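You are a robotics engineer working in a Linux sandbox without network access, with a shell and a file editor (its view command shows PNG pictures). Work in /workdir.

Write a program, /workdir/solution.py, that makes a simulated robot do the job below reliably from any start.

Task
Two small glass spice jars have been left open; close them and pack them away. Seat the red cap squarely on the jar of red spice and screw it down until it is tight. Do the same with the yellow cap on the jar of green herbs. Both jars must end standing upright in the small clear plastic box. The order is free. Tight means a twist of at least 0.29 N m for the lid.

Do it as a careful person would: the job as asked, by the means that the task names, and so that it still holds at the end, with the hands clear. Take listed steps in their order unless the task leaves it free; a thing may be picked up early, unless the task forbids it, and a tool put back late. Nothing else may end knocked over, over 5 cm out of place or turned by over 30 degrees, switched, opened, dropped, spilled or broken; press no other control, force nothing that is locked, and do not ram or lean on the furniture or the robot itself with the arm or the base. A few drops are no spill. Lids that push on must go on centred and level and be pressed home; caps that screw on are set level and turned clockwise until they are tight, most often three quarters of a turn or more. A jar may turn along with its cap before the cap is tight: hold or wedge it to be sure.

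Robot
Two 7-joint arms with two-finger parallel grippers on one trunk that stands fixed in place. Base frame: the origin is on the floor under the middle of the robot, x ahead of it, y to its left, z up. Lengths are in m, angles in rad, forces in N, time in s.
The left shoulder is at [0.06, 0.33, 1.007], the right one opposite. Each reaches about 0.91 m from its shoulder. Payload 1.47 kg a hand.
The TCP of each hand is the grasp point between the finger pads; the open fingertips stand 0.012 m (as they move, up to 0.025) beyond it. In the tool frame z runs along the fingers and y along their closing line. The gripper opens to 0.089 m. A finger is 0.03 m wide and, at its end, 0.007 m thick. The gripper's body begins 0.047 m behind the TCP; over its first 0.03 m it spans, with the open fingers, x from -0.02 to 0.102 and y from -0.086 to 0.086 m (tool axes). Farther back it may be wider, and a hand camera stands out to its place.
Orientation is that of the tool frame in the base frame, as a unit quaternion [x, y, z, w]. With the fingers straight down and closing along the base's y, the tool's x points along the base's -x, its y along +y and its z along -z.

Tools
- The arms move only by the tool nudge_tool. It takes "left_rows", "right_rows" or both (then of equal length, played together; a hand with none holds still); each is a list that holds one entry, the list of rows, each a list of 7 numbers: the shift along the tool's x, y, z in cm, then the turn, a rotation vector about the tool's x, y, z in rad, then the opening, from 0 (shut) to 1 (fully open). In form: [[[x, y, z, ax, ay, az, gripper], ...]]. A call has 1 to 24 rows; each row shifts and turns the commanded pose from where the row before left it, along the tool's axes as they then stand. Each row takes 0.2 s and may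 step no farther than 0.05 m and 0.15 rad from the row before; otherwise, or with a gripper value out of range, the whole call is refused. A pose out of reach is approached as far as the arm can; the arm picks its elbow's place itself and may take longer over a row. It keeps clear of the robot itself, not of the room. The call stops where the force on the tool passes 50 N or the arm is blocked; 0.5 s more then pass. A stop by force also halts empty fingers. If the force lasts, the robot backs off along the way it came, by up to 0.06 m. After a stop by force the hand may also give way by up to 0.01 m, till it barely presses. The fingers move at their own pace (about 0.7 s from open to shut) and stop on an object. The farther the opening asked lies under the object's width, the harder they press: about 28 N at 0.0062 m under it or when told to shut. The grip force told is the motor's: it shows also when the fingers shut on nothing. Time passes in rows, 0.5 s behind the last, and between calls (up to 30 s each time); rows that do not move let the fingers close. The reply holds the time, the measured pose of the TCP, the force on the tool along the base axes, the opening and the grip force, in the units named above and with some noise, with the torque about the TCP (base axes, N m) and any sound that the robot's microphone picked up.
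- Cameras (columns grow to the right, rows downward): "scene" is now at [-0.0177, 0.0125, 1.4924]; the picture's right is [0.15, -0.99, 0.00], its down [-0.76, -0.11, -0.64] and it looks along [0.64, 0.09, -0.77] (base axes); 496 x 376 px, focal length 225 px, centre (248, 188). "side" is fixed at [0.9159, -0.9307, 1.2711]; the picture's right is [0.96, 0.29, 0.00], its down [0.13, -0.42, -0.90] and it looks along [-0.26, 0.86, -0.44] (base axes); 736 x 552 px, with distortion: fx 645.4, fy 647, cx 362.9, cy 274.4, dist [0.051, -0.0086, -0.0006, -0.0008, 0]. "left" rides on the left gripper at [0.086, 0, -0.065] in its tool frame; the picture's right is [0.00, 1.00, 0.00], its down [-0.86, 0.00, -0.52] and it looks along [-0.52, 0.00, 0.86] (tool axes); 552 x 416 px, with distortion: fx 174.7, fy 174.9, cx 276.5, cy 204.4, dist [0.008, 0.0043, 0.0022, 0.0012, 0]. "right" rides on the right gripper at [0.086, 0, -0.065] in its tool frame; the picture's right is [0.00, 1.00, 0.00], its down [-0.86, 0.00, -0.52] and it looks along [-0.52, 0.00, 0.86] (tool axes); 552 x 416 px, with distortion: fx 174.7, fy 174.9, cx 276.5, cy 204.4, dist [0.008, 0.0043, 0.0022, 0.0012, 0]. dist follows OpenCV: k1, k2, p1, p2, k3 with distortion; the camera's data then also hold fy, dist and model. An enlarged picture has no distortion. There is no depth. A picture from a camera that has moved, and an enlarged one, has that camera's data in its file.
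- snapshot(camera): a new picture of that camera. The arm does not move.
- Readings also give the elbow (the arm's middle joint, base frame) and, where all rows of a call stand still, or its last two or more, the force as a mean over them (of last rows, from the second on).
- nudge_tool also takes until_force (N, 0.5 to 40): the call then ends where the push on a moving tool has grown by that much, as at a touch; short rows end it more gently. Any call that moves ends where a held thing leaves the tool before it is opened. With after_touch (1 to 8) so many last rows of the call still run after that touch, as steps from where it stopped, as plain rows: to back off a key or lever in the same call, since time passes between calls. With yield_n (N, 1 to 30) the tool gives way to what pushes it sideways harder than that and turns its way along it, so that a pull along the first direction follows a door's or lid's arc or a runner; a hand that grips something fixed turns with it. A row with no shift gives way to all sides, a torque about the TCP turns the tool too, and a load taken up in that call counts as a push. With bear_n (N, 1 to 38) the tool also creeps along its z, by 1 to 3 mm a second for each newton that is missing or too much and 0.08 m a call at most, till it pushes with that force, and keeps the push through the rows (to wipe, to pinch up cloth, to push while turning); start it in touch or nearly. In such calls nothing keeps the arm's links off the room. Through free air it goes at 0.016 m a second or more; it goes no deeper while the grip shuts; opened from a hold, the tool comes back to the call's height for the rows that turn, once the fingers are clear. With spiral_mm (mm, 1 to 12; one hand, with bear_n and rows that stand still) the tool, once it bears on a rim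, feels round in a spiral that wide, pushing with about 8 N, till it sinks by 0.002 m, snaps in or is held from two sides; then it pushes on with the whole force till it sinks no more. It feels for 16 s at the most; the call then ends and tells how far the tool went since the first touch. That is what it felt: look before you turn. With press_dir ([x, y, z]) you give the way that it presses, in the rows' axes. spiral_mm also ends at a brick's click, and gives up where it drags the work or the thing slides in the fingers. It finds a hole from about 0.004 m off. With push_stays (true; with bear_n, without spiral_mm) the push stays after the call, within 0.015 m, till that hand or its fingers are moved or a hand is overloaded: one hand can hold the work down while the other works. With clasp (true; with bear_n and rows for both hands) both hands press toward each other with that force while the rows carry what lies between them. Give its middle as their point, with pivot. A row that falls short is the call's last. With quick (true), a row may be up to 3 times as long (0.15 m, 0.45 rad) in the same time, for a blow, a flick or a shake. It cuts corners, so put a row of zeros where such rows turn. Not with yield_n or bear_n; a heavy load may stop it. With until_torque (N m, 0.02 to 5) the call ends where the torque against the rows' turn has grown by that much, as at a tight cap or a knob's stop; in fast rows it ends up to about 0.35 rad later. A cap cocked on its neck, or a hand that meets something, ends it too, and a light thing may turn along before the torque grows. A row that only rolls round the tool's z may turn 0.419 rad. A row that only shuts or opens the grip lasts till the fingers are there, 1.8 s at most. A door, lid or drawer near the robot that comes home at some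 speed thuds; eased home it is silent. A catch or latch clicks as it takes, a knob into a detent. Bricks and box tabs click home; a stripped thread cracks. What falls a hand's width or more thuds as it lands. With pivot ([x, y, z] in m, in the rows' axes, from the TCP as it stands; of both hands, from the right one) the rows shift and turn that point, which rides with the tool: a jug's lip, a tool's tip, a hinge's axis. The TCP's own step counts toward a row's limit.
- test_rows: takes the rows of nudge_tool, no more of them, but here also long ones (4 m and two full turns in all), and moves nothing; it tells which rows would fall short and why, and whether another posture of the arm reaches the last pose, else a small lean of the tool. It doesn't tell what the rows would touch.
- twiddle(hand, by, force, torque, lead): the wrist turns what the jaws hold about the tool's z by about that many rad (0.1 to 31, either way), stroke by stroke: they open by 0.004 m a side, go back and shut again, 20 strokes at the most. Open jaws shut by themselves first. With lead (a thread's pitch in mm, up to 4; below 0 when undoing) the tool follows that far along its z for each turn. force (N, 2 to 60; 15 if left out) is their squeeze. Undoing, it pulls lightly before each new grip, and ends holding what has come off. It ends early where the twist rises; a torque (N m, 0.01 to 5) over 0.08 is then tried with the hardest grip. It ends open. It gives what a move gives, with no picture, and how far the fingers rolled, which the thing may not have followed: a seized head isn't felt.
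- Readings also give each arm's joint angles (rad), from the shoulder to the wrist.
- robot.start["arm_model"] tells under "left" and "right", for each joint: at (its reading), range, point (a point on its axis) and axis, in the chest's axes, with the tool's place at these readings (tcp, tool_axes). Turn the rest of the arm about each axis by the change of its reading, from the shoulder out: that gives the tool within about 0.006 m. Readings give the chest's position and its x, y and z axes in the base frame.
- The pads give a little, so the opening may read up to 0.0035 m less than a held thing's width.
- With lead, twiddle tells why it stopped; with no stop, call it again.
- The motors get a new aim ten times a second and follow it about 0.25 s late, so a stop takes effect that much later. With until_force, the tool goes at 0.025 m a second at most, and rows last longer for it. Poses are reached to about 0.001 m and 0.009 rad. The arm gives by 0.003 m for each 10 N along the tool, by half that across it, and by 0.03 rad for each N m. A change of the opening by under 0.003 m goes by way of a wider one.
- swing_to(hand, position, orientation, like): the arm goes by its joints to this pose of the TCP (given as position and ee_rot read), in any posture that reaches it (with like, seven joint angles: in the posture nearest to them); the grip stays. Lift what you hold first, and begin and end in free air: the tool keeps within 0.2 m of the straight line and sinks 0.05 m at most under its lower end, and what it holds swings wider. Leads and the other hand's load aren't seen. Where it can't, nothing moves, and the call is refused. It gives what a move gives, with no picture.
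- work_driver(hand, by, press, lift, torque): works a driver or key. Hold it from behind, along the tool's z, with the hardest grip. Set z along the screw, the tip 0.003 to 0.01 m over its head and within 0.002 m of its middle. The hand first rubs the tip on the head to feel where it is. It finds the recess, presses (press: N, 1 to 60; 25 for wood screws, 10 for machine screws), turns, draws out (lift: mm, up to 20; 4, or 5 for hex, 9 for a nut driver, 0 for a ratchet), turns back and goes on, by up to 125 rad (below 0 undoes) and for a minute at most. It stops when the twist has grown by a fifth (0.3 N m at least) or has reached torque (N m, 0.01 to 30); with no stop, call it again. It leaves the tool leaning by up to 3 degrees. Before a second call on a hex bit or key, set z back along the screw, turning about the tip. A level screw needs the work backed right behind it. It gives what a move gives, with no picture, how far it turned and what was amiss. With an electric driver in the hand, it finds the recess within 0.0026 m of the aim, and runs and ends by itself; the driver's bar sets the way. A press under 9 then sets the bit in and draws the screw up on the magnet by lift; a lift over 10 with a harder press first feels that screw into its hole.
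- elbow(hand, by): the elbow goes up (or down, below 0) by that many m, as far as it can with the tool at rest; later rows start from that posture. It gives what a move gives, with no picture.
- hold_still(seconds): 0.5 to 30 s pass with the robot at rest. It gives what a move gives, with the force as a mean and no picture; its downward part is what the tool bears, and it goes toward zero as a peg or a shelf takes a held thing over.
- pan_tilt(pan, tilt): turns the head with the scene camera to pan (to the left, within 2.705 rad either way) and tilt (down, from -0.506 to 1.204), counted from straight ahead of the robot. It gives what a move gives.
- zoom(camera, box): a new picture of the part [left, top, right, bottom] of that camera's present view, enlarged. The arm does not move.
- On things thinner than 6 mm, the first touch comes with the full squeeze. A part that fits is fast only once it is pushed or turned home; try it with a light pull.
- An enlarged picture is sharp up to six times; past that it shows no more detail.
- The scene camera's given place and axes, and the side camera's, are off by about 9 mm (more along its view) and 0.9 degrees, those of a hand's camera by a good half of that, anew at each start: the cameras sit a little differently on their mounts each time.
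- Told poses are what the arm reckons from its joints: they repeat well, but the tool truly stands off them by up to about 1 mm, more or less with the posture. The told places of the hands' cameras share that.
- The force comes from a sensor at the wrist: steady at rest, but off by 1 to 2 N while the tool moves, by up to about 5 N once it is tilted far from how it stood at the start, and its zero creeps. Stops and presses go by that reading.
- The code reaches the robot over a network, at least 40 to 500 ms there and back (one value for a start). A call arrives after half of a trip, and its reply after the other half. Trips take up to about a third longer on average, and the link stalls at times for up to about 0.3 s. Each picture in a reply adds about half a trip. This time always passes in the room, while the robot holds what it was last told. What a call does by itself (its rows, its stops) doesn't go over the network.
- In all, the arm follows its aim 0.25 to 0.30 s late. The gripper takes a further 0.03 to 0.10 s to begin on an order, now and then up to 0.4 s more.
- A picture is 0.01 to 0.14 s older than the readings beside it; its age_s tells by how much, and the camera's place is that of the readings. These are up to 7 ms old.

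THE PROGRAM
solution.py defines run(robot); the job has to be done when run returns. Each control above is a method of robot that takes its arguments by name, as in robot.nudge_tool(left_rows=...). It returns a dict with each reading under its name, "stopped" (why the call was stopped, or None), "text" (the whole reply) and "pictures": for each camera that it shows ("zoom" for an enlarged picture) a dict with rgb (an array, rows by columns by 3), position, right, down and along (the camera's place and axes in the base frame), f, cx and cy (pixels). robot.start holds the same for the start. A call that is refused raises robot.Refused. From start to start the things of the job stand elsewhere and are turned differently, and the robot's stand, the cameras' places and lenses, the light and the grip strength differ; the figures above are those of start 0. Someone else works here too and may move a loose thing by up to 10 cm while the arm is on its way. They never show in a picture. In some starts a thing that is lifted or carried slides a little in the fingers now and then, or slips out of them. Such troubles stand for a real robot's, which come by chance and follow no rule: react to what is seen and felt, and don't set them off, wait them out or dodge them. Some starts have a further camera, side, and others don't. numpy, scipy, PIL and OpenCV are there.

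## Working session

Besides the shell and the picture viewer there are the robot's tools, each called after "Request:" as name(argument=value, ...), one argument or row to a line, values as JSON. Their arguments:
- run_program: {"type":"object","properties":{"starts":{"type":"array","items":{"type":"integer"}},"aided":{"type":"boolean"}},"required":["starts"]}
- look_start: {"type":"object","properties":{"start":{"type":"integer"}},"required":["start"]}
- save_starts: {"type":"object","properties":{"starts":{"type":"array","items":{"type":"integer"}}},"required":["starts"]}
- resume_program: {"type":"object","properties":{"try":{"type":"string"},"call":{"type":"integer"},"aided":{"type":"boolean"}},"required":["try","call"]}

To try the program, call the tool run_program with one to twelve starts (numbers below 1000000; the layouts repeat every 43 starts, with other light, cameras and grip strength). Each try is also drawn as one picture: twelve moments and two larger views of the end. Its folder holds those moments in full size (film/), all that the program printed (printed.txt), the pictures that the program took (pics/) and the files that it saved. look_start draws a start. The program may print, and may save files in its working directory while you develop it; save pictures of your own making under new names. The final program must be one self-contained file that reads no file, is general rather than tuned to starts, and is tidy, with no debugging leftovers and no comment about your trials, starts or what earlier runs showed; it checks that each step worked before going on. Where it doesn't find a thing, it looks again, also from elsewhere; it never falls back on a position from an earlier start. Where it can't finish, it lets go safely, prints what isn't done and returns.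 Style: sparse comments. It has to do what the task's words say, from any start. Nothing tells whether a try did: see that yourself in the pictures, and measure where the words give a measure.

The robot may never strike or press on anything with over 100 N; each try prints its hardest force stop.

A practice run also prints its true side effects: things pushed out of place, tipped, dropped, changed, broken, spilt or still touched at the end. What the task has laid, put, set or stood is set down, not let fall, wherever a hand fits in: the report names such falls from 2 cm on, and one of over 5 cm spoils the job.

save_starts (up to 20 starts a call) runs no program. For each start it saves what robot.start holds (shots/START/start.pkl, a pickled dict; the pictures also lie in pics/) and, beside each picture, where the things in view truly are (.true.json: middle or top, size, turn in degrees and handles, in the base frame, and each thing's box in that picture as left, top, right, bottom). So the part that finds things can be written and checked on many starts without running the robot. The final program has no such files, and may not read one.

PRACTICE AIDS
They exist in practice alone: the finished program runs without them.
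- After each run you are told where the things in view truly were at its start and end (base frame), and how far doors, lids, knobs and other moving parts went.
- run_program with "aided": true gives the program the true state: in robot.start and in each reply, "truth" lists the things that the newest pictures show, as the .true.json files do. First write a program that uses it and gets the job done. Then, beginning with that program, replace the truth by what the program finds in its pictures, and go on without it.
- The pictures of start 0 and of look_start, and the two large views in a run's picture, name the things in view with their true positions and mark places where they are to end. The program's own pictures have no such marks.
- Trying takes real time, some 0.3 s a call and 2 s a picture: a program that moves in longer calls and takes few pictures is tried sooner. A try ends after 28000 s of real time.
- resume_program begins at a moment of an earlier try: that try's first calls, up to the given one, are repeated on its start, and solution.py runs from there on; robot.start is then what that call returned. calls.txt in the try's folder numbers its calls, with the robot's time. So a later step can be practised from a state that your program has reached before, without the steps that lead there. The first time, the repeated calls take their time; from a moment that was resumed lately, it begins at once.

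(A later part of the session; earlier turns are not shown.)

Request:
run_program(
  starts=[45,47,48,50,54,57,59,61],
  aided=true,
)

```text
start 45: the program ran to its end; ended at 1414 s after 570 calls; force stops 0; side effects: spice jar is still touched; spice jar/cap is still touched; picture: runs/024_start45/film.png
truly, at the start (base frame, m): paprika jar middle [0.311, -0.319, 0.81], turned 26.0 degrees; oregano jar middle [0.433, -0.281, 0.81], turned 4.0 degrees; food box top [0.443, -0.816, 0.764], turned 96.0 degrees; lid middle [0.39, -0.17, 0.769], turned -90.0 degrees; lid middle [0.38, -0.48, 0.769], turned -90.0 degrees; serving plate middle [0.7, -0.125, 0.772], turned -90.0 degrees; left table drawer middle [0.499, -0.35, 0.661], slid to 0.0 (shut 0.0, open 0.32); glass pan lid middle [0.695, -0.44, 0.796], turned -60.0 degrees; less heat key middle [0.615, -0.75, 0.822], slid to -0.0 (shut 0.0, open 0.002)
truly, at the end (base frame, m): paprika jar middle [0.445, -0.844, 0.814], turned -165.0 degrees; oregano jar middle [0.473, -0.336, 0.81], turned -11.0 degrees; food box top [0.443, -0.816, 0.764], turned 96.0 degrees; lid middle [0.471, -0.34, 0.869], turned 42.0 degrees; left table drawer middle [0.499, -0.35, 0.661], slid to 0.0 (shut 0.0, open 0.32); glass pan lid middle [0.695, -0.44, 0.796], turned -60.0 degrees; serving plate middle [0.7, -0.125, 0.772], turned -90.0 degrees; dial middle [0.872, -0.265, 0.808], turned to 0.0 degrees (shut 0.0, open 355.0); kitchen timer middle [0.872, -0.265, 0.777], turned -78.0 degrees; less heat key middle [0.615, -0.75, 0.822], slid to -0.0 (shut 0.0, open 0.002)
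truly, parts that move: left table drawer slides from 0 (shut) to 320 (open) mm: 0 at the start, 0 to 0 on the way, 0 at the end; less heat key slides from 0 (shut) to 2 (open) mm: -0 at the start, -0 to -0 on the way, -0 at the end; more heat key slides from 0 (shut) to 2 (open) mm: -0 at the start, -0 to -0 on the way, -0 at the end; hob power key slides from 0 (shut) to 2 (open) mm: -0 at the start, -0 to -0 on the way, -0 at the end; dial turns from 0 (shut) to 355 (open) degrees: 0 at the start, 0 to 0 on the way, 0 at the end
Looking again: the jar of spice slipped out of the right hand.
Looking again: the yellow cap slipped out of the right hand.
Looking again: the yellow cap does not go on.
Looking again: the yellow cap does not go on.
Looking again: the yellow cap does not go on.
Looking again: the yellow cap does not go on.
RuntimeError: dev time limit

start 47: the program ran to its end; ended at 1104 s after 444 calls; force stops 0; side effects: none; picture: runs/024_start47/film.png
truly, at the start (base frame, m): paprika jar middle [0.639, -0.026, 0.81], turned 65.0 degrees; oregano jar middle [0.514, -0.032, 0.81], turned -163.0 degrees; food box top [0.868, -0.271, 0.764], turned 130.0 degrees; lid middle [0.431, 0.12, 0.769], turned -45.0 degrees; lid middle [0.644, -0.106, 0.769], turned -45.0 degrees
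truly, at the end (base frame, m): paprika jar middle [0.638, -0.023, 0.81], turned 66.0 degrees; oregano jar middle [0.887, -0.293, 0.814], turned -164.0 degrees; food box top [0.868, -0.271, 0.764], turned 130.0 degrees; serving plate middle [0.619, 0.371, 0.772], turned -45.0 degrees
truly, parts that move: less heat key slides from 0 (shut) to 2 (open) mm: -0 at the start, -0 to -0 on the way, -0 at the end; left table drawer slides from 0 (shut) to 320 (open) mm: 0 at the start, 0 to 0 on the way, 0 at the end; dial turns from 0 (shut) to 355 (open) degrees: 0 at the start, 0 to 0 on the way, 0 at the end; more heat key slides from 0 (shut) to 2 (open) mm: -0 at the start, -0 to -0 on the way, -0 at the end; hob power key slides from 0 (shut) to 2 (open) mm: -0 at the start, -0 to -0 on the way, -0 at the end
Looking again: the jar of spice is not where it was.
Looking again: the jar of spice is not where it was.
Looking again: the red cap slipped out of the right hand.
Looking again: the red cap does not go on.
Looking again: the red cap does not go on.
Looking again: the red cap does not go on.
Not done: the red cap is not tight on the jar of spice.
Not done: the jar of spice does not stand in the box.

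start 48: the program ran to its end; ended at 722 s after 334 calls; force stops 0; side effects: none; picture: runs/024_start48/film.png
truly, at the start (base frame, m): paprika jar middle [0.355, -0.341, 0.81], turned 75.0 degrees; oregano jar middle [0.374, -0.242, 0.81], turned -151.0 degrees; food box top [0.449, -0.751, 0.764], turned 42.0 degrees; lid middle [0.39, -0.17, 0.769], turned -90.0 degrees; lid middle [0.38, -0.48, 0.769], turned -90.0 degrees; serving plate middle [0.7, -0.125, 0.772], turned -90.0 degrees; food box middle [0.449, -0.751, 0.79], turned 42.0 degrees; glass pan lid middle [0.695, -0.44, 0.796], turned -60.0 degrees
truly, at the end (base frame, m): paprika jar middle [0.419, -0.777, 0.814], turned -92.0 degrees; oregano jar middle [0.468, -0.733, 0.814], turned -151.0 degrees; food box top [0.449, -0.751, 0.764], turned 42.0 degrees; lid middle [0.468, -0.733, 0.859], turned -57.0 degrees; lid middle [0.419, -0.777, 0.858], turned -178.0 degrees
truly, parts that move: less heat key slides from 0 (shut) to 2 (open) mm: -0 at the start, -0 to -0 on the way, -0 at the end; more heat key slides from 0 (shut) to 2 (open) mm: -0 at the start, -0 to -0 on the way, -0 at the end; left table drawer slides from 0 (shut) to 320 (open) mm: 0 at the start, 0 to 0 on the way, 0 at the end; hob power key slides from 0 (shut) to 2 (open) mm: -0 at the start, -0 to -0 on the way, -0 at the end; dial turns from 0 (shut) to 355 (open) degrees: 0 at the start, 0 to 0 on the way, 0 at the end
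Looking again: the yellow cap slipped out of the right hand.
Looking again: the jar of spice slipped out of the right hand.

start 50: the program ran to its end; ended at 938 s after 416 calls; force stops 0; side effects: spice jar tipped; spice jar was dropped, not set down; picture: runs/024_start50/film.png
truly, at the start (base frame, m): paprika jar middle [0.623, 0.038, 0.81], turned 87.0 degrees; oregano jar middle [0.461, 0.05, 0.81], turned 71.0 degrees; food box top [0.783, -0.218, 0.764], turned -90.0 degrees; lid middle [0.396, 0.156, 0.769], turned -45.0 degrees; lid middle [0.608, -0.07, 0.769], turned -45.0 degrees; serving plate middle [0.583, 0.407, 0.772], turned -45.0 degrees; food box middle [0.783, -0.218, 0.79], turned -90.0 degrees; left table drawer middle [0.6, 0.106, 0.661], slid to 0.0 (shut 0.0, open 0.32)
truly, at the end (base frame, m): paprika jar middle [0.714, -0.105, 0.81], turned 87.0 degrees; oregano jar middle [0.755, -0.243, 0.785], turned -29.0 degrees; food box top [0.762, -0.232, 0.764], turned -120.0 degrees; serving plate middle [0.583, 0.407, 0.772], turned -45.0 degrees
truly, parts that move: left table drawer slides from 0 (shut) to 320 (open) mm: 0 at the start, 0 to 0 on the way, 0 at the end; less heat key slides from 0 (shut) to 2 (open) mm: -0 at the start, -0 to -0 on the way, -0 at the end; more heat key slides from 0 (shut) to 2 (open) mm: -0 at the start, -0 to -0 on the way, -0 at the end; dial turns from 0 (shut) to 355 (open) degrees: 0 at the start, 0 to 0 on the way, 0 at the end; hob power key slides from 0 (shut) to 2 (open) mm: -0 at the start, -0 to -0 on the way, -0 at the end
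Looking again: the jar of herbs slipped out of the right hand.
Looking again: there is no way to move the jar of herbs.
Looking again: there is no way to move the jar of herbs.
Looking again: there is no way to move the jar of herbs.
Looking again: there is no way to move the jar of herbs.
Looking again: there is no way to move the jar of herbs.
Looking again: the jar of spice is not where it was.
Looking again: the jar of spice is not where it was.
Looking again: the red cap slipped out of the left hand.
Looking again: the jar of spice has slid in the right hand.
Stopping: the jar of spice did not come to rest where it should.
Not done: the jar of spice does not stand in the box.
Not done: the jar of herbs does not stand in the box.

start 54: the program ran to its end; ended at 890 s after 380 calls; force stops 0; side effects: none; picture: runs/024_start54/film.png
truly, at the start (base frame, m): paprika jar middle [0.624, 0.014, 0.81], turned -165.0 degrees; oregano jar middle [0.535, -0.044, 0.81], turned -33.0 degrees; food box top [0.82, -0.292, 0.764], turned 71.0 degrees; lid middle [0.431, 0.12, 0.769], turned -45.0 degrees; serving plate middle [0.619, 0.371, 0.772], turned -45.0 degrees; lid middle [0.644, -0.106, 0.769], turned -45.0 degrees; left table drawer middle [0.636, 0.07, 0.661], slid to 0.0 (shut 0.0, open 0.32)
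truly, at the end (base frame, m): paprika jar middle [0.825, -0.275, 0.814], turned 179.0 degrees; oregano jar middle [0.806, -0.331, 0.814], turned -27.0 degrees; food box top [0.82, -0.292, 0.764], turned 71.0 degrees; serving plate middle [0.619, 0.371, 0.772], turned -45.0 degrees
truly, parts that move: left table drawer slides from 0 (shut) to 320 (open) mm: 0 at the start, 0 to 0 on the way, 0 at the end; less heat key slides from 0 (shut) to 2 (open) mm: -0 at the start, -0 to -0 on the way, -0 at the end; dial turns from 0 (shut) to 355 (open) degrees: 0 at the start, 0 to 0 on the way, 0 at the end; more heat key slides from 0 (shut) to 2 (open) mm: -0 at the start, -0 to -0 on the way, -0 at the end; hob power key slides from 0 (shut) to 2 (open) mm: -0 at the start, -0 to -0 on the way, -0 at the end
Looking again: the jar of spice is not where it was.
Looking again: the jar of herbs has been moved.
Looking again: the yellow cap slipped out of the left hand.
Looking again: the jar of herbs slipped out of the right hand.

start 57: the program ran to its end; ended at 822 s after 363 calls; force stops 0; side effects: spice jar tipped; spice jar was dropped, not set down; picture: runs/024_start57/film.png
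truly, at the start (base frame, m): paprika jar middle [0.52, -0.079, 0.81], turned 30.0 degrees; oregano jar middle [0.556, 0.061, 0.81], turned -52.0 degrees; food box top [0.762, -0.234, 0.764], turned -166.0 degrees; lid middle [0.608, -0.07, 0.769], turned -45.0 degrees; lid middle [0.396, 0.156, 0.769], turned -45.0 degrees; food box middle [0.762, -0.234, 0.79], turned -166.0 degrees
truly, at the end (base frame, m): paprika jar middle [0.796, -0.225, 0.814], turned 31.0 degrees; oregano jar middle [0.785, -0.112, 0.782], turned -68.0 degrees; food box top [0.762, -0.234, 0.764], turned -166.0 degrees; serving plate middle [0.583, 0.407, 0.772], turned -45.0 degrees
truly, parts that move: less heat key slides from 0 (shut) to 2 (open) mm: -0 at the start, -0 to -0 on the way, -0 at the end; left table drawer slides from 0 (shut) to 320 (open) mm: 0 at the start, 0 to 0 on the way, 0 at the end; more heat key slides from 0 (shut) to 2 (open) mm: -0 at the start, -0 to -0 on the way, -0 at the end; dial turns from 0 (shut) to 355 (open) degrees: 0 at the start, 0 to 0 on the way, 0 at the end; hob power key slides from 0 (shut) to 2 (open) mm: -0 at the start, -0 to -0 on the way, -0 at the end
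Looking again: the red cap slipped out of the right hand.
Looking again: there is no way to move the red cap.
Looking again: the jar of herbs slipped out of the right hand.
Looking again: there is no way to move the jar of herbs.
Looking again: there is no way to move the jar of herbs.
Looking again: there is no way to move the jar of herbs.
Looking again: there is no way to move the jar of herbs.
Looking again: there is no way to move the jar of herbs.
Not done: the jar of herbs does not stand in the box.

start 59: the program ran to its end; ended at 774 s after 343 calls; force stops 0; side effects: none; picture: runs/024_start59/film.png
truly, at the start (base frame, m): paprika jar middle [0.558, 0.035, 0.81], turned -110.0 degrees; oregano jar middle [0.388, 0.171, 0.81], turned -47.0 degrees; food box top [0.808, -0.329, 0.764], turned 55.0 degrees; lid middle [0.396, 0.085, 0.769], turned -45.0 degrees; lid middle [0.608, -0.141, 0.769], turned -45.0 degrees; serving plate middle [0.583, 0.336, 0.772], turned -45.0 degrees
truly, at the end (base frame, m): paprika jar middle [0.849, -0.303, 0.814], turned -156.0 degrees; oregano jar middle [0.8, -0.355, 0.814], turned -47.0 degrees; food box top [0.823, -0.329, 0.764], turned 48.0 degrees; serving plate middle [0.583, 0.336, 0.772], turned -45.0 degrees
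truly, parts that move: less heat key slides from 0 (shut) to 2 (open) mm: -0 at the start, -0 to -0 on the way, -0 at the end; left table drawer slides from 0 (shut) to 320 (open) mm: 0 at the start, 0 to 0 on the way, 0 at the end; dial turns from 0 (shut) to 355 (open) degrees: 0 at the start, 0 to 0 on the way, 0 at the end; more heat key slides from 0 (shut) to 2 (open) mm: -0 at the start, -0 to -0 on the way, -0 at the end; hob power key slides from 0 (shut) to 2 (open) mm: -0 at the start, -0 to -0 on the way, -0 at the end
Looking again: the red cap slipped out of the right hand.
Looking again: the jar of spice slipped out of the right hand.
Looking again: the right hand did not get there: stopped in row 6 (right hand): the held thing left the tool; the commanded pose is now the measured one.

start 61: the program ran to its end; ended at 1280 s after 554 calls; force stops 0; side effects: spice jar tipped; picture: runs/024_start61/film.png
truly, at the start (base frame, m): paprika jar middle [0.386, -0.37, 0.81], turned 119.0 degrees; oregano jar middle [0.267, -0.26, 0.81], turned -103.0 degrees; food box top [0.377, -0.753, 0.764], turned -139.0 degrees; lid middle [0.33, -0.48, 0.769], turned -90.0 degrees; glass pan lid middle [0.645, -0.44, 0.796], turned -60.0 degrees; lid middle [0.34, -0.17, 0.769], turned -90.0 degrees; food box middle [0.377, -0.753, 0.79], turned -139.0 degrees; less heat key middle [0.565, -0.75, 0.822], slid to -0.0 (shut 0.0, open 0.002); left table drawer middle [0.449, -0.35, 0.661], slid to 0.0 (shut 0.0, open 0.32); serving plate middle [0.65, -0.125, 0.772], turned -90.0 degrees
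truly, at the end (base frame, m): paprika jar middle [0.355, -0.771, 0.814], turned 119.0 degrees; oregano jar middle [0.327, -0.222, 0.782], turned -46.0 degrees; food box top [0.377, -0.753, 0.764], turned -139.0 degrees; lid middle [0.355, -0.771, 0.859], turned -31.0 degrees; glass pan lid middle [0.645, -0.44, 0.796], turned -60.0 degrees
truly, parts that move: less heat key slides from 0 (shut) to 2 (open) mm: -0 at the start, -0 to -0 on the way, -0 at the end; left table drawer slides from 0 (shut) to 320 (open) mm: 0 at the start, 0 to 0 on the way, 0 at the end; more heat key slides from 0 (shut) to 2 (open) mm: -0 at the start, -0 to -0 on the way, -0 at the end; hob power key slides from 0 (shut) to 2 (open) mm: -0 at the start, -0 to -0 on the way, -0 at the end; dial turns from 0 (shut) to 355 (open) degrees: 0 at the start, 0 to 0 on the way, 0 at the end
Looking again: the jar of herbs has been moved.
Looking again: the yellow cap slipped out of the left hand.
Looking again: the left arm was stopped: stopped (left hand): the held thing left the tool; the commanded pose is now the measured one.
Looking again: the jar of herbs is nowhere to be seen.
Looking again: the jar of herbs is nowhere to be seen.
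Looking again: the jar of herbs is nowhere to be seen.
Looking again: the jar of herbs is nowhere to be seen.
Looking again: the jar of herbs is nowhere to be seen.
Looking again: the jar of herbs is nowhere to be seen.
Looking again: the jar of herbs is nowhere to be seen.
Stopping: the jar of herbs is nowhere to be seen.
Not done: the yellow cap is not tight on the jar of herbs.
Not done: the jar of herbs does not stand in the box.
```

```bash
cd /workdir; sort -k4 -n mem.txt | awk '{print $3}' | sort -n | tail -1; pkill -f 'seq 1 150'; cat fake_j1.txt | grep -c . ; grep FAILED fake_j1.txt | cut -c1-260; for s in 45 47 48 54 59; do echo "== $s"; grep -E "DROP|PRINT|find |FALSE|strayed|take .*cap|screw" runs/024_start$s/log.txt | cut -c1-130 | sed -n '4,40p'; done
```

```text
3299
43
== 45
[  57 #33 s8] find jar of spice 0.33 [-2.3  0.2 -0.3] tilt 0/0 
[  57 #33 s8] find jar of herbs 0.63 [-0.9  1.5 -0.3] tilt 0/0 
[ 116 #52 s13] take red cap right pitch 90 z 26 ease 0.71 w 0.0392 F 25.0 force [0.  0.  0.1] 
[ 187 #96 s15] screw turned 4.63 z 86.1 -12:0.01 -81:0.05 -13:0.01 -81:0.05 -12:0.01 -81:0.06 -12:0.01 -53:-0.10 -58:0.21 -63:0.28
[ 267 #122 s19] DROP jar of spice 0.4 from [ 387.  -808.2  848.8]
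[ 271 #125 s19] PRINT Looking again: the jar of spice slipped out of the right hand.
[ 292 #136 s21] find box 0.73 [0.  1.9] yaw -0.5 
[ 292 #136 s21] find jar of spice* FALSE 0.46 - 
[ 299 #139 s22] find jar of spice* 0.57 [2.  2.  0.2] tilt 91/90 
[ 488 #212 s36] take yellow cap left pitch 90 z 27 move 11cm lift 2 ease 0.98 w 0.0392 F 24.5 force [-0.2  0.1  0.1] 
[ 546 #240 s42] take yellow cap right pitch 90 z 27 ease 0.83 w 0.0387 F 24.5 force [-0.9 -0.2 -0.4] 
[ 551 #242 s42] DROP yellow cap 0.7 from [ 532.4 -255.   871.6]
[ 556 #245 s42] PRINT Looking again: the yellow cap slipped out of the right hand.
[ 587 #260 s44] find yellow cap 0.76 [ 0.8  2.3 -0.3] tilt 180/0 
[ 587 #260 s44] find jar of herbs 0.61 [-0.8  1.5 -0.3] tilt 0/0 
[ 630 #277 s49] take yellow cap right pitch 90 z 27 ease 0.55 w 0.0392 F 24.9 force [-0.8 -0.1 -0.4] 
[ 728 #309 s57] PRINT Looking again: the yellow cap does not go on.
[ 772 #331 s59] find yellow cap 0.81 [-0.2  0.3 -0.3] tilt 180/0 
[ 772 #331 s59] find jar of herbs 0.58 [-1.   0.6 -0.3] tilt 0/0 
[ 819 #349 s64] take yellow cap right pitch 90 z 26 ease 0.64 w 0.0381 F 24.5 force [-1.2 -0.4  0.4] 
[ 918 #381 s72] PRINT Looking again: the yellow cap does not go on.
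[ 960 #402 s74] find yellow cap 0.81 [-1.  -0.4 -0.3] tilt 180/0 
[ 960 #402 s74] find jar of herbs 0.60 [-1.9  1.1 -0.3] tilt 0/0 
[1009 #420 s79] take yellow cap right pitch 90 z 26 ease 0.60 w 0.0381 F 25.2 force [-1.1 -0.2  0.3] 
[1108 #452 s87] PRINT Looking again: the yellow cap does not go on.
[1147 #472 s89] find yellow cap 0.81 [-1.1  0.7 -0.3] tilt 180/0 
[1147 #472 s89] find jar of herbs 0.59 [-1.2  1.3 -0.3] tilt 0/0 
[1197 #490 s94] take yellow cap right pitch 90 z 26 ease 0.57 w 0.0381 F 25.8 force [-1.4 -0.6 -0.1] 
[1296 #522 s102] PRINT Looking again: the yellow cap does not go on.
[1338 #543 s104] find yellow cap 0.81 [-1.5  1.5 -0.3] tilt 180/0 
[1338 #543 s104] find jar of herbs 0.60 [-1.6  1.5 -0.3] tilt 0/0 
[1384 #561 s109] take yellow cap right pitch 90 z 26 ease 0.65 w 0.0381 F 25.5 force [-1.1 -0.6  0.2] 
== 47
[  69 #38 s9] find jar of spice 0.36 [-1.5  1.6 -1.2] tilt 0/0 
[  69 #38 s9] find jar of herbs 0.62 [-0.5  2.2 -1.2] tilt 0/0 
[ 131 #56 s14] take yellow cap left pitch 90 z 26 ease 0.99 w 0.0386 F 27.3 force [ 0.1 -0.1 -0.1] 
[ 222 #100 s16] screw turned 4.57 z 87.6 137:0.00 68:0.04 136:0.00 68:0.04 136:0.00 68:0.00 136:0.01 90:-0.15 86:0.26 82:0.31 80:0
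[ 315 #140 s23] confirm jar of spice FALSE 0.24 [-1.5  1.6 -1.2] tilt 0/0 
[ 315 #140 s23] PRINT Looking again: the jar of spice is not where it was.
[ 328 #147 s25] find red cap 0.77 [ 0.1  0.5 -1.2] tilt 0/0 
[ 328 #147 s25] find jar of spice 0.41 [-1.1  0.6 -1.2] tilt 0/0 
[ 344 #152 s26] PRINT Looking again: the jar of spice is not where it was.
[ 358 #160 s28] find red cap 0.77 [-0.2  1.  -1.2] tilt 0/0 
[ 358 #160 s28] find jar of spice 0.39 [-1.2  1.  -1.2] tilt 0/0 
[ 405 #179 s33] take red cap right pitch 90 z 26 ease 0.54 w 0.0394 F 27.4 force [0.4 0.2 1. ] 
[ 411 #183 s33] DROP red cap 0.7 from [634.6 -52.3 871.8]
[ 415 #186 s33] PRINT Looking again: the red cap slipped out of the right hand.
[ 443 #201 s35] find red cap 0.79 [ 1.3 -0.3 -1.2] tilt 180/0 
[ 443 #201 s35] find jar of spice 0.41 [-0.7  0.1 -1.2] tilt 0/0 
[ 495 #212 s37] take red cap right pitch 49 z 31 move 9cm lift 2 ease 0.51 w 0.0378 F 27.9 force [0.7 0.1 0.7] 
[ 566 #243 s43] take red cap right pitch 90 z 26 ease 0.99 w 0.0394 F 27.9 force [0.6 0.5 2.2] 
[ 665 #275 s51] PRINT Looking again: the red cap does not go on.
[ 704 #295 s53] find box 0.58 [-0.  -0.4] yaw 0.8 
[ 704 #295 s53] find red cap 0.80 [ 2.3 -0.1 -1.2] tilt 180/0 
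[ 704 #295 s53] find jar of spice 0.50 [ 0.9 -0.6 -1.2] tilt 0/0 
[ 704 #295 s53] find jar of herbs* 0.61 [ 2.8  0.9 -1.2] tilt 0/0 
[ 752 #312 s58] take red cap right pitch 90 z 27 ease 1.00 w 0.0394 F 27.9 force [0.8 0.8 1.2] 
[ 851 #344 s66] PRINT Looking again: the red cap does not go on.
[ 891 #364 s68] find box 0.58 [-0.5 -0.6] yaw 0.4 
[ 891 #364 s68] find red cap 0.80 [ 1.2  0.5 -1.2] tilt 180/0 
[ 891 #364 s68] find jar of spice 0.51 [ 0.9  0.3 -1.2] tilt 0/0 
[ 891 #364 s68] find jar of herbs* 0.61 [ 2.4  1.4 -1.2] tilt 0/0 
[ 944 #383 s73] take red cap right pitch 90 z 27 ease 1.00 w 0.0394 F 27.7 force [0.8 0.2 1.2] 
[1043 #415 s81] PRINT Looking again: the red cap does not go on.
[1084 #436 s83] find box 0.58 [ 0.2 -0.3] yaw 1.0 
[1084 #436 s83] find red cap 0.80 [ 1.2  0.6 -1.2] tilt 180/0 
[1084 #436 s83] find jar of spice 0.51 [ 0.3  0.6 -1.2] tilt 0/0 
[1084 #436 s83] find jar of herbs* 0.61 [ 1.8  1.9 -1.2] tilt 0/0 
[1104 #444 s85] PRINT Not done: the red cap is not tight on the jar of spice.
[1104 #444 s85] PRINT Not done: the jar of spice does not stand in the box.
== 48
[  61 #37 s8] find jar of spice 0.41 [-0.6  1.2 -1.2] tilt 0/0 
[  61 #37 s8] find jar of herbs 0.59 [-0.6  1.6 -1.2] tilt 0/0 
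[ 120 #47 s10] take yellow cap right pitch 90 z 27 move 16cm lift 2 ease 0.48 w 0.0389 F 24.4 force [-0.2 -0.2  0.1] 
[ 173 #74 s16] take yellow cap right pitch 90 z 26 ease 1.00 w 0.0389 F 23.3 force [0.  0.2 0. ] 
[ 179 #78 s16] DROP yellow cap 1.0 from [ 375.1 -241.8  871.4]
[ 182 #81 s16] PRINT Looking again: the yellow cap slipped out of the right hand.
[ 212 #96 s18] find red cap 0.76 [ 0.4  0.8 -1.2] tilt 0/0 
[ 212 #96 s18] find yellow cap FALSE 0.28 - 
[ 212 #96 s18] find jar of spice 0.47 [-1.9  1.5 -1.2] tilt 0/0 
[ 212 #96 s18] find jar of herbs* 0.66 [ 1.   1.9 -1.2] tilt 0/0 
[ 316 #148 s22] screw turned 4.52 z 86.4 8:-0.02 -61:0.03 8:0.00 -61:0.03/5N 7:0.00 -61:0.06/6N 8:-0.01 -34:-0.18 -39:0.24 -42:0.3
[ 444 #197 s33] take red cap right pitch 90 z 27 ease 0.97 w 0.0389 F 23.7 force [0.  0.2 0.4] 
[ 512 #246 s35] screw turned 4.71 z 85.2 -9:-0.01 -78:0.01 -10:-0.01 -78:0.02 -9:-0.01 -78:0.02 -9:-0.01 -53:-0.15 -58:0.22 -63:0.
[ 577 #270 s39] DROP jar of spice 0.0 from [ 329.5 -697.7  847.7]
[ 582 #273 s39] PRINT Looking again: the jar of spice slipped out of the right hand.
[ 592 #279 s41] find box 0.68 [-0.6  0.7] yaw -0.3 
[ 592 #279 s41] find jar of spice* 0.61 [ 0.9  2.3 -1.7] tilt 90/90 
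[ 592 #279 s41] find jar of herbs* 0.67 [ 0.2  1.4 -1.2] tilt 0/0 
== 54
[  70 #37 s9] find jar of spice 0.41 [-3.1 -0.5 -0.6] tilt 0/0 
[  70 #37 s9] find jar of herbs 0.64 [-2.6  0.  -0.6] tilt 0/0 
[ 104 #44 s10] confirm jar of spice FALSE 0.28 [-3.1 -0.5 -0.6] tilt 0/0 
[ 104 #44 s10] PRINT Looking again: the jar of spice is not where it was.
[ 126 #55 s12] find red cap 0.75 [-1.4 -0.8 -0.6] tilt 0/0 
[ 126 #55 s12] find yellow cap 0.74 [-0.8  1.6 -0.6] tilt 0/0 
[ 126 #55 s12] find jar of spice 0.43 [-2.  -0.4 -0.6] tilt 0/0 
[ 126 #55 s12] find jar of herbs 0.64 [-2.1  2.4 -0.6] tilt 0/0 
[ 177 #74 s17] take red cap right pitch 90 z 26 ease 0.93 w 0.0391 F 22.4 force [0.1 0.1 0.2] 
[ 254 #119 s19] screw turned 4.63 z 85.0 -18:0.00 -86:0.03 -18:0.00 -87:0.03 -18:0.00 -87:0.03 -18:0.00 -61:-0.15 -66:0.21 -71:0.2
[ 297 #136 s22] strayed jar of herbs [-2.1  2.4 -0.6] tilt 0/0 
[ 297 #136 s22] PRINT Looking again: the jar of herbs has been moved.
[ 318 #146 s24] find yellow cap 0.78 [-1.5  1.3 -0.6] tilt 0/0 
[ 318 #146 s24] find jar of spice* 0.65 [-1.4  0.4 -0.6] tilt 0/0 
[ 318 #146 s24] find jar of herbs 0.65 [-1.9  1.7 -0.6] tilt 0/0 
[ 438 #191 s35] take yellow cap left pitch 90 z 27 ease 0.59 w 0.0388 F 22.6 force [ 0.2 -0.1  0.3] 
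[ 446 #195 s35] DROP yellow cap 0.7 from [503.    2.7 871.1]
[ 451 #198 s35] PRINT Looking again: the yellow cap slipped out of the left hand.
[ 476 #211 s37] find yellow cap 0.79 [-2.3  0.2 -0.6] tilt 0/0 
[ 476 #211 s37] find jar of herbs 0.70 [-2.5 -0.3 -0.6] tilt 0/0 
[ 527 #219 s39] take yellow cap right pitch 49 z 30 move 18cm lift 2 ease 0.46 w 0.0388 F 22.9 force [-1.1 -0.4  2. ] 
[ 592 #247 s45] take yellow cap right pitch 90 z 26 ease 0.99 w 0.0384 F 23.1 force [-0.1 -0.2  0.3] 
[ 668 #288 s47] screw turned 4.52 z 87.3 65:-0.01 -4:0.03 65:-0.01 -4:0.03 64:0.00 -4:0.04 65:-0.01 21:-0.22 16:0.28 13:0.32 12:0.
[ 750 #313 s51] DROP jar of herbs 1.0 from [ 803.8 -328.2  850.8]
[ 754 #316 s51] PRINT Looking again: the jar of herbs slipped out of the right hand.
[ 768 #324 s53] find box FALSE 0.34 [-3.9  0.2] yaw -0.6 
[ 768 #324 s53] find jar of spice* 0.63 [-2.3  1.5 -0.6] tilt 0/0 
[ 768 #324 s53] find jar of herbs* 0.65 [-2.6  2.  -0.6] tilt 0/0 
[ 782 #329 s54] find box FALSE 0.44 [-3.9  0.2] yaw -0.6 
[ 797 #337 s56] find box FALSE 0.44 - 
[ 814 #345 s58] find box 0.65 [-3.3 -0.5] yaw -0.0 
== 59
[  65 #37 s9] find jar of spice 0.44 [-2.1 -0.7 -0.9] tilt 0/0 
[  65 #37 s9] find jar of herbs 0.65 [-0.2 -0.7 -0.9] tilt 0/0 
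[ 123 #54 s14] take red cap right pitch 90 z 27 ease 0.98 w 0.0388 F 27.5 force [-0.1 -0.4  0.1] 
[ 130 #58 s14] DROP red cap 0.4 from [587.2  -9.  871.9]
[ 134 #61 s14] PRINT Looking again: the red cap slipped out of the right hand.
[ 159 #74 s16] find red cap 0.69 [ 0.4 -0.5 -0.9] tilt 0/0 
[ 159 #74 s16] find yellow cap 0.76 [-0.4  0.8 -0.9] tilt 0/0 
[ 159 #74 s16] find jar of spice 0.40 [-0.9  1.3 -0.9] tilt 0/0 
[ 159 #74 s16] find jar of herbs 0.67 [ 0.2  0.5 -0.9] tilt 0/0 
[ 213 #94 s21] take red cap right pitch 90 z 27 ease 0.88 w 0.0388 F 27.6 force [0.  0.2 0.4] 
[ 285 #138 s23] screw turned 4.66 z 85.4 73:0.01 4:0.02 72:0.01 4:0.04 72:0.00 4:0.03 72:-0.01 29:-0.16 24:0.21 19:0.22 15:0.34 14
[ 342 #161 s27] DROP jar of spice 0.6 from [ 790.4 -278.8  848.3]
[ 346 #164 s27] PRINT Looking again: the jar of spice slipped out of the right hand.
[ 361 #173 s29] find box 0.61 [-0.3  0.5] yaw -0.6 
[ 361 #173 s29] find jar of spice* FALSE 0.45 - 
[ 374 #178 s30] find jar of spice* FALSE 0.41 - 
[ 391 #186 s32] find jar of spice* FALSE 0.41 - (4s)
[ 414 #195 s34] find jar of spice* 0.41 [24.8  6.2 -0.9] tilt 37/0 (6s)
[ 471 #212 s37] PRINT Looking again: the right hand did not get there: stopped in row 6 (right hand): the held thing left the tool
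[ 483 #219 s39] find box 0.58 [-0.5 -0.7] yaw -0.6 
[ 483 #219 s39] find jar of spice* 0.66 [-0.2  0.  -0.9] tilt 0/0 
[ 587 #261 s50] take yellow cap right pitch 90 z 26 ease 0.64 w 0.0392 F 27.7 force [ 0.4 -0.2  0.8] 
[ 659 #302 s52] screw turned 4.52 z 85.5 -38:0.01 -106:0.04 -37:0.02 -106:0.05 -38:0.01 -106:0.05 -37:0.00 -81:-0.19 -85:0.30 -87:
```

```bash
cd /workdir && cat sn.py; for s in 50 57 61; do echo "== $s"; grep -E "DROP|PRINT|find |FALSE|strayed|take .*cap|screw|text" runs/024_start$s/log.txt | cut -c1-130 | sed -n '4,42p'; done
```

```text
"""sn.py RUN ncols idx... : montage of a run's snapshots with the true outlines"""
from dev import *
exec(boot('a_kin','b_arm','c1_view','c2_find'))
START=pickle.load(open('shots/0/start.pkl','rb'))
def snaps(run): return pickle.load(open(glob.glob(f'runs/{run}*/snaps.pkl')[0],'rb'))
CH={s:Chain(START,s) for s in ('left','right')}
def mkview(e,masked=True):
    own=[]
    for s,(q,w,p,R,m,c) in e['state'].items():
        h=hand_balls(w); own.append((h[:,:3]@R.T+p,h[:,3]))
    st=e['state'][e['side']]
    v=View(e['pic'],e['side'],st[4],st[5],own if masked else ())
    if st[5] is not None: v.cast=st[5]
    return v
if __name__=='__main__':
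    S=snaps(sys.argv[1]); ims=[]; print(len(S))
    for k in map(int,sys.argv[3:]):
        e=S[k]; v=mkview(e); im=v.rgb.copy(); im[v.open<0.5]=im[v.open<0.5]*0.8+[0,0,40]; im=im.astype(np.uint8)
        for t in e['truth'] or []:
            if t['name']=='lid': c=drum(CAP_R,-0.009,0.009)
            elif t['name'].endswith('jar'): c=np.vstack([drum(JAR_R,-0.05,0.017),ring(0.0168,0.05)])
            else: continue
            if os.environ.get('NO'): continue
            for x,y in v.project(c+t['centre'])[::2]: cv2.circle(im,(int(x*16),int(y*16)),10,(0,255,255),-1,16,4)
        cv2.putText(im,f"{k%len(S)} {e['side']} {e['t']}",(5,20),0,0.6,(0,255,0),2); ims.append(im)
    mont(ims,int(sys.argv[2]),'v/a.png')
== 50
[  60 #36 s9] find jar of spice 0.38 [-1.9 -0.9 -1.3] tilt 0/0 
[  60 #36 s9] find jar of herbs 0.60 [ 0.4 -1.  -1.3] tilt 0/0 
[ 124 #56 s14] take yellow cap left pitch 90 z 27 ease 0.99 w 0.0387 F 28.0 force [-0.1 -0.2  0.1] 
[ 141 #65 s16]    text nudge_tool ['the left tool went since the first touch: [-0.0002, -0.0035, -0.0112]']
[ 194 #98 s16] screw turned 4.53 z 87.0 135:0.01 67:0.04/5N 135:0.01 67:0.05 135:-0.01 67:0.06/6N 135:0.00 93:-0.17 88:0.27 86:0.3
[ 265 #125 s20] DROP jar of herbs 0.8 from [ 764.5 -170.9  848.2]
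[ 268 #128 s20] PRINT Looking again: the jar of herbs slipped out of the right hand.
[ 278 #135 s22] find box 0.65 [0.5 0.3] yaw 0.0 
[ 278 #135 s22] find red cap 0.65 [-0.3  2.2 -1.3] tilt 0/0 
[ 278 #135 s22] find jar of herbs* 0.72 [ 0.6  0.2 -1.8] tilt 90/90 
[ 288 #137 s22] PRINT Looking again: there is no way to move the jar of herbs.
[ 302 #143 s24] find box 0.64 [ 0.3 -0.2] yaw 0.1 
[ 302 #143 s24] find red cap 0.64 [-0.5  0.9 -1.3] tilt 0/0 
[ 302 #143 s24] find jar of herbs* 0.73 [ 0.2 -0.5 -1.8] tilt 90/90 
[ 310 #144 s24] PRINT Looking again: there is no way to move the jar of herbs.
[ 330 #152 s26] find box 0.64 [-0.3  0.5] yaw 0.0 
[ 330 #152 s26] find red cap 0.64 [-1.   2.3 -1.3] tilt 0/0 
[ 330 #152 s26] find jar of herbs* 0.72 [-0.   0.4 -1.8] tilt 90/90 
[ 338 #153 s26] PRINT Looking again: there is no way to move the jar of herbs.
[ 355 #160 s28] find box 0.64 [-0.3  0.5] yaw 0.5 
[ 355 #160 s28] find red cap 0.64 [-0.9  2.2 -1.3] tilt 0/0 
[ 355 #160 s28] find jar of herbs* 0.72 [-0.   0.4 -1.8] tilt 90/90 
[ 364 #162 s28] PRINT Looking again: there is no way to move the jar of herbs.
[ 382 #170 s30] find box 0.65 [-0.2  0.2] yaw 0.2 
[ 382 #170 s30] find red cap 0.65 [-0.2  2.1 -1.3] tilt 0/0 
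[ 382 #170 s30] find jar of herbs* 0.71 [ 0.1  0.2 -1.8] tilt 90/90 
[ 388 #171 s30] PRINT Looking again: there is no way to move the jar of herbs.
[ 404 #177 s32] find box 0.64 [-0.2  0.8] yaw 0.2 
[ 404 #177 s32] find red cap 0.65 [-0.4  2.6 -1.3] tilt 0/0 
[ 404 #177 s32] find jar of herbs* 0.72 [ 0.   0.7 -1.8] tilt 90/90 
[ 421 #183 s33] confirm jar of spice FALSE 0.21 [-1.9 -0.9 -1.3] tilt 0/0 
[ 421 #183 s33] PRINT Looking again: the jar of spice is not where it was.
[ 435 #191 s35] find red cap 0.75 [-0.5 -0.6 -1.3] tilt 0/0 
[ 435 #191 s35] find jar of spice FALSE 0.30 [-1.9 -0.9 -1.3] tilt 0/0 
[ 446 #196 s36] find jar of spice 0.39 [-2.1 -0.4 -1.3] tilt 0/0 
[ 470 #205 s37] confirm jar of spice FALSE 0.23 [-2.1 -0.4 -1.3] tilt 0/0 
[ 470 #205 s37] PRINT Looking again: the jar of spice is not where it was.
[ 489 #215 s39] find red cap 0.75 [ 0.2 -0.2 -1.3] tilt 0/0 
[ 489 #215 s39] find jar of spice FALSE 0.31 [-2.1 -0.4 -1.3] tilt 0/0 
== 57
[  59 #37 s9] find jar of spice 0.39 [-0.5  0.1 -1.1] tilt 0/0 
[  59 #37 s9] find jar of herbs 0.62 [-0.8 -0.6 -1.1] tilt 0/0 
[ 120 #56 s14] take red cap right pitch 90 z 26 ease 0.88 w 0.0392 F 21.9 force [-0.2 -0.2  2.8] 
[ 127 #60 s14] DROP red cap 0.4 from [573.1 -74.8 870.4]
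[ 131 #63 s14] PRINT Looking again: the red cap slipped out of the right hand.
[ 157 #78 s16] find red cap FALSE 0.57 - 
[ 157 #78 s16] find jar of spice 0.41 [-0.4 -1.  -1.1] tilt 0/0 
[ 157 #78 s16] find jar of herbs 0.69 [-0.2  0.5 -1.1] tilt 0/0 
[ 172 #83 s17] find red cap 0.60 [-2.  -4.   9.4] tilt 0/90 
[ 179 #84 s17] PRINT Looking again: there is no way to move the red cap.
[ 193 #90 s19] find red cap FALSE 0.56 [-2.  -4.   9.4] tilt 0/90 
[ 193 #90 s19] find jar of spice 0.41 [-0.5 -1.  -1.1] tilt 0/0 
[ 193 #90 s19] find jar of herbs 0.69 [-0.1  0.5 -1.1] tilt 0/0 
[ 208 #95 s20] find red cap 0.56 [ 0.6 -1.1 -1.1] tilt 0/0 
[ 267 #114 s25] take yellow cap left pitch 90 z 27 ease 1.00 w 0.0387 F 22.1 force [ 0.1  0.4 -0.1] 
[ 285 #123 s27]    text nudge_tool ['the left tool went since the first touch: [-0.0035, 0.0016, -0.0114]']
[ 336 #158 s27] screw turned 4.53 z 87.2 38:-0.01 -30:0.01 39:-0.01 -30:0.03 38:0.00 -30:0.02 38:0.00 -5:-0.18 -10:0.25 -13:0.33 -
[ 392 #183 s31] DROP jar of herbs 0.0 from [ 717.5 -141.9  848.4]
[ 395 #184 s31]    text nudge_tool ['heard: thud']
[ 397 #186 s31] PRINT Looking again: the jar of herbs slipped out of the right hand.
[ 414 #196 s33] find box 0.71 [-1.3 -1.1] yaw 0.3 
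[ 414 #196 s33] find jar of herbs* 0.73 [ 1.4  0.3 -1.6] tilt 90/90 
[ 419 #197 s33] PRINT Looking again: there is no way to move the jar of herbs.
[ 439 #205 s35] find box 0.71 [-1.2 -1.2] yaw 0.1 
[ 439 #205 s35] find jar of herbs* 0.73 [ 1.5  0.2 -1.6] tilt 90/90 
[ 445 #206 s35] PRINT Looking again: there is no way to move the jar of herbs.
[ 465 #214 s37] find box 0.71 [-1.1 -0.7] yaw 0.2 
[ 465 #214 s37] find jar of herbs* 0.73 [ 1.2  0.7 -1.6] tilt 90/90 
[ 471 #215 s37] PRINT Looking again: there is no way to move the jar of herbs.
[ 492 #223 s39] find box 0.71 [-1.  -1.1] yaw 0.3 
[ 492 #223 s39] find jar of herbs* 0.73 [ 1.5  0.4 -1.6] tilt 90/90 
[ 498 #224 s39] PRINT Looking again: there is no way to move the jar of herbs.
[ 518 #232 s41] find box 0.71 [-1.  -1.5] yaw 0.1 
[ 518 #232 s41] find jar of herbs* 0.73 [ 1.5  0.2 -1.6] tilt 90/90 
[ 523 #233 s41] PRINT Looking again: there is no way to move the jar of herbs.
[ 541 #240 s43] find box 0.71 [-1.  -1.1] yaw 0.3 
[ 541 #240 s43] find jar of herbs* 0.73 [ 1.4  0.3 -1.6] tilt 90/90 
[ 652 #278 s51] take red cap right pitch 90 z 27 ease 0.72 w 0.0387 F 22.0 force [-0.3  0.5  0.7] 
[ 718 #322 s53] screw turned 4.65 z 87.0 84:0.00 15:0.04 83:0.00 15:0.04 84:0.00 15:0.04 83:0.00 40:-0.11 35:0.22 30:0.27 27:0.32 
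== 61
[  62 #35 s8] find jar of spice 0.44 [-1.  -0.3 -0.8] tilt 0/0 
[  62 #35 s8] find jar of herbs 0.55 [-2.   0.6 -0.8] tilt 0/0 
[  96 #44 s10] strayed jar of herbs [-2.   0.6 -0.8] tilt 0/0 
[  96 #44 s10] PRINT Looking again: the jar of herbs has been moved.
[ 123 #59 s12] find red cap 0.76 [-1.1 -0.3 -0.8] tilt 0/0 
[ 123 #59 s12] find yellow cap 0.78 [-0.4  0.6 -0.8] tilt 0/0 
[ 123 #59 s12] find jar of spice 0.47 [-2.4  2.  -0.8] tilt 0/0 
[ 123 #59 s12] find jar of herbs 0.53 [-1.3 -0.  -0.8] tilt 0/0 
[ 166 #76 s17] take red cap right pitch 90 z 26 ease 0.90 w 0.0383 F 27.4 force [ 0.1 -0.1  0.2] 
[ 184 #85 s19]    text nudge_tool ['the right tool went since the first touch: [-0.0016, 0.0038, -0.0114]']
[ 240 #121 s19] screw turned 4.64 z 85.1 -65:0.01 -134:0.04 -65:0.00 -134:0.05 -65:0.00 -133:0.04 -65:0.00 -107:-0.07 -112:0.20 -1
[ 368 #172 s30] take yellow cap left pitch 90 z 27 ease 0.63 w 0.0392 F 28.2 force [-0.1  0.   0.1] 
[ 375 #176 s30] DROP yellow cap 1.0 from [ 264.5 -261.3  871. ]
[ 380 #180 s30] PRINT Looking again: the yellow cap slipped out of the left hand.
[ 390 #185 s30]    text swing_to ['stopped (left hand): the held thing left the tool; the commanded pose is now the measured one']
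[ 390 #185 s30] PRINT Looking again: the left arm was stopped: stopped (left hand): the held thing left the tool; the commanded po
[ 405 #194 s32] find yellow cap 0.78 [-1.1 -0.2 -0.8] tilt 180/0 
[ 405 #194 s32] find jar of herbs FALSE 0.00 [-63.1 -40.4  27.2] tilt 90/0 
[ 417 #199 s33] find jar of herbs FALSE 0.00 [-63.1 -40.4  27.2] tilt 90/0 
[ 430 #206 s35] find jar of herbs FALSE 0.00 [-63.1 -40.4  27.2] tilt 90/0 
[ 449 #215 s37] find jar of herbs FALSE 0.18 [-63.1 -40.4  27.2] tilt 90/0 (6s)
[ 472 #225 s39] find jar of herbs FALSE 0.18 [-63.1 -40.4  27.2] tilt 90/0 (8s)
[ 492 #232 s41] find jar of herbs FALSE 0.22 [-63.1 -40.4  27.2] tilt 90/0 (10s)
[ 506 #233 s41] PRINT Looking again: the jar of herbs is nowhere to be seen.
[ 519 #241 s43] find yellow cap 0.78 [ 2.4 -0.9 -0.8] tilt 180/0 
[ 519 #241 s43] find jar of herbs FALSE 0.00 - 
[ 532 #246 s44] find jar of herbs FALSE 0.00 - 
[ 543 #252 s46] find jar of herbs FALSE 0.00 - 
[ 562 #261 s48] find jar of herbs FALSE 0.18 - (7s)
[ 586 #270 s50] find jar of herbs FALSE 0.18 - (10s)
[ 610 #278 s52] find jar of herbs FALSE 0.16 - (12s)
[ 629 #281 s52] PRINT Looking again: the jar of herbs is nowhere to be seen.
[ 640 #288 s54] find yellow cap 0.78 [ 2.4  1.2 -0.8] tilt 180/0 
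[ 640 #288 s54] find jar of herbs FALSE 0.00 - 
[ 653 #293 s55] find jar of herbs FALSE 0.00 - 
[ 664 #299 s57] find jar of herbs FALSE 0.00 - 
[ 681 #307 s59] find jar of herbs FALSE 0.17 - (8s)
[ 703 #315 s61] find jar of herbs FALSE 0.16 - (5s)
[ 731 #326 s63] find jar of herbs FALSE 0.22 - (9s)
```

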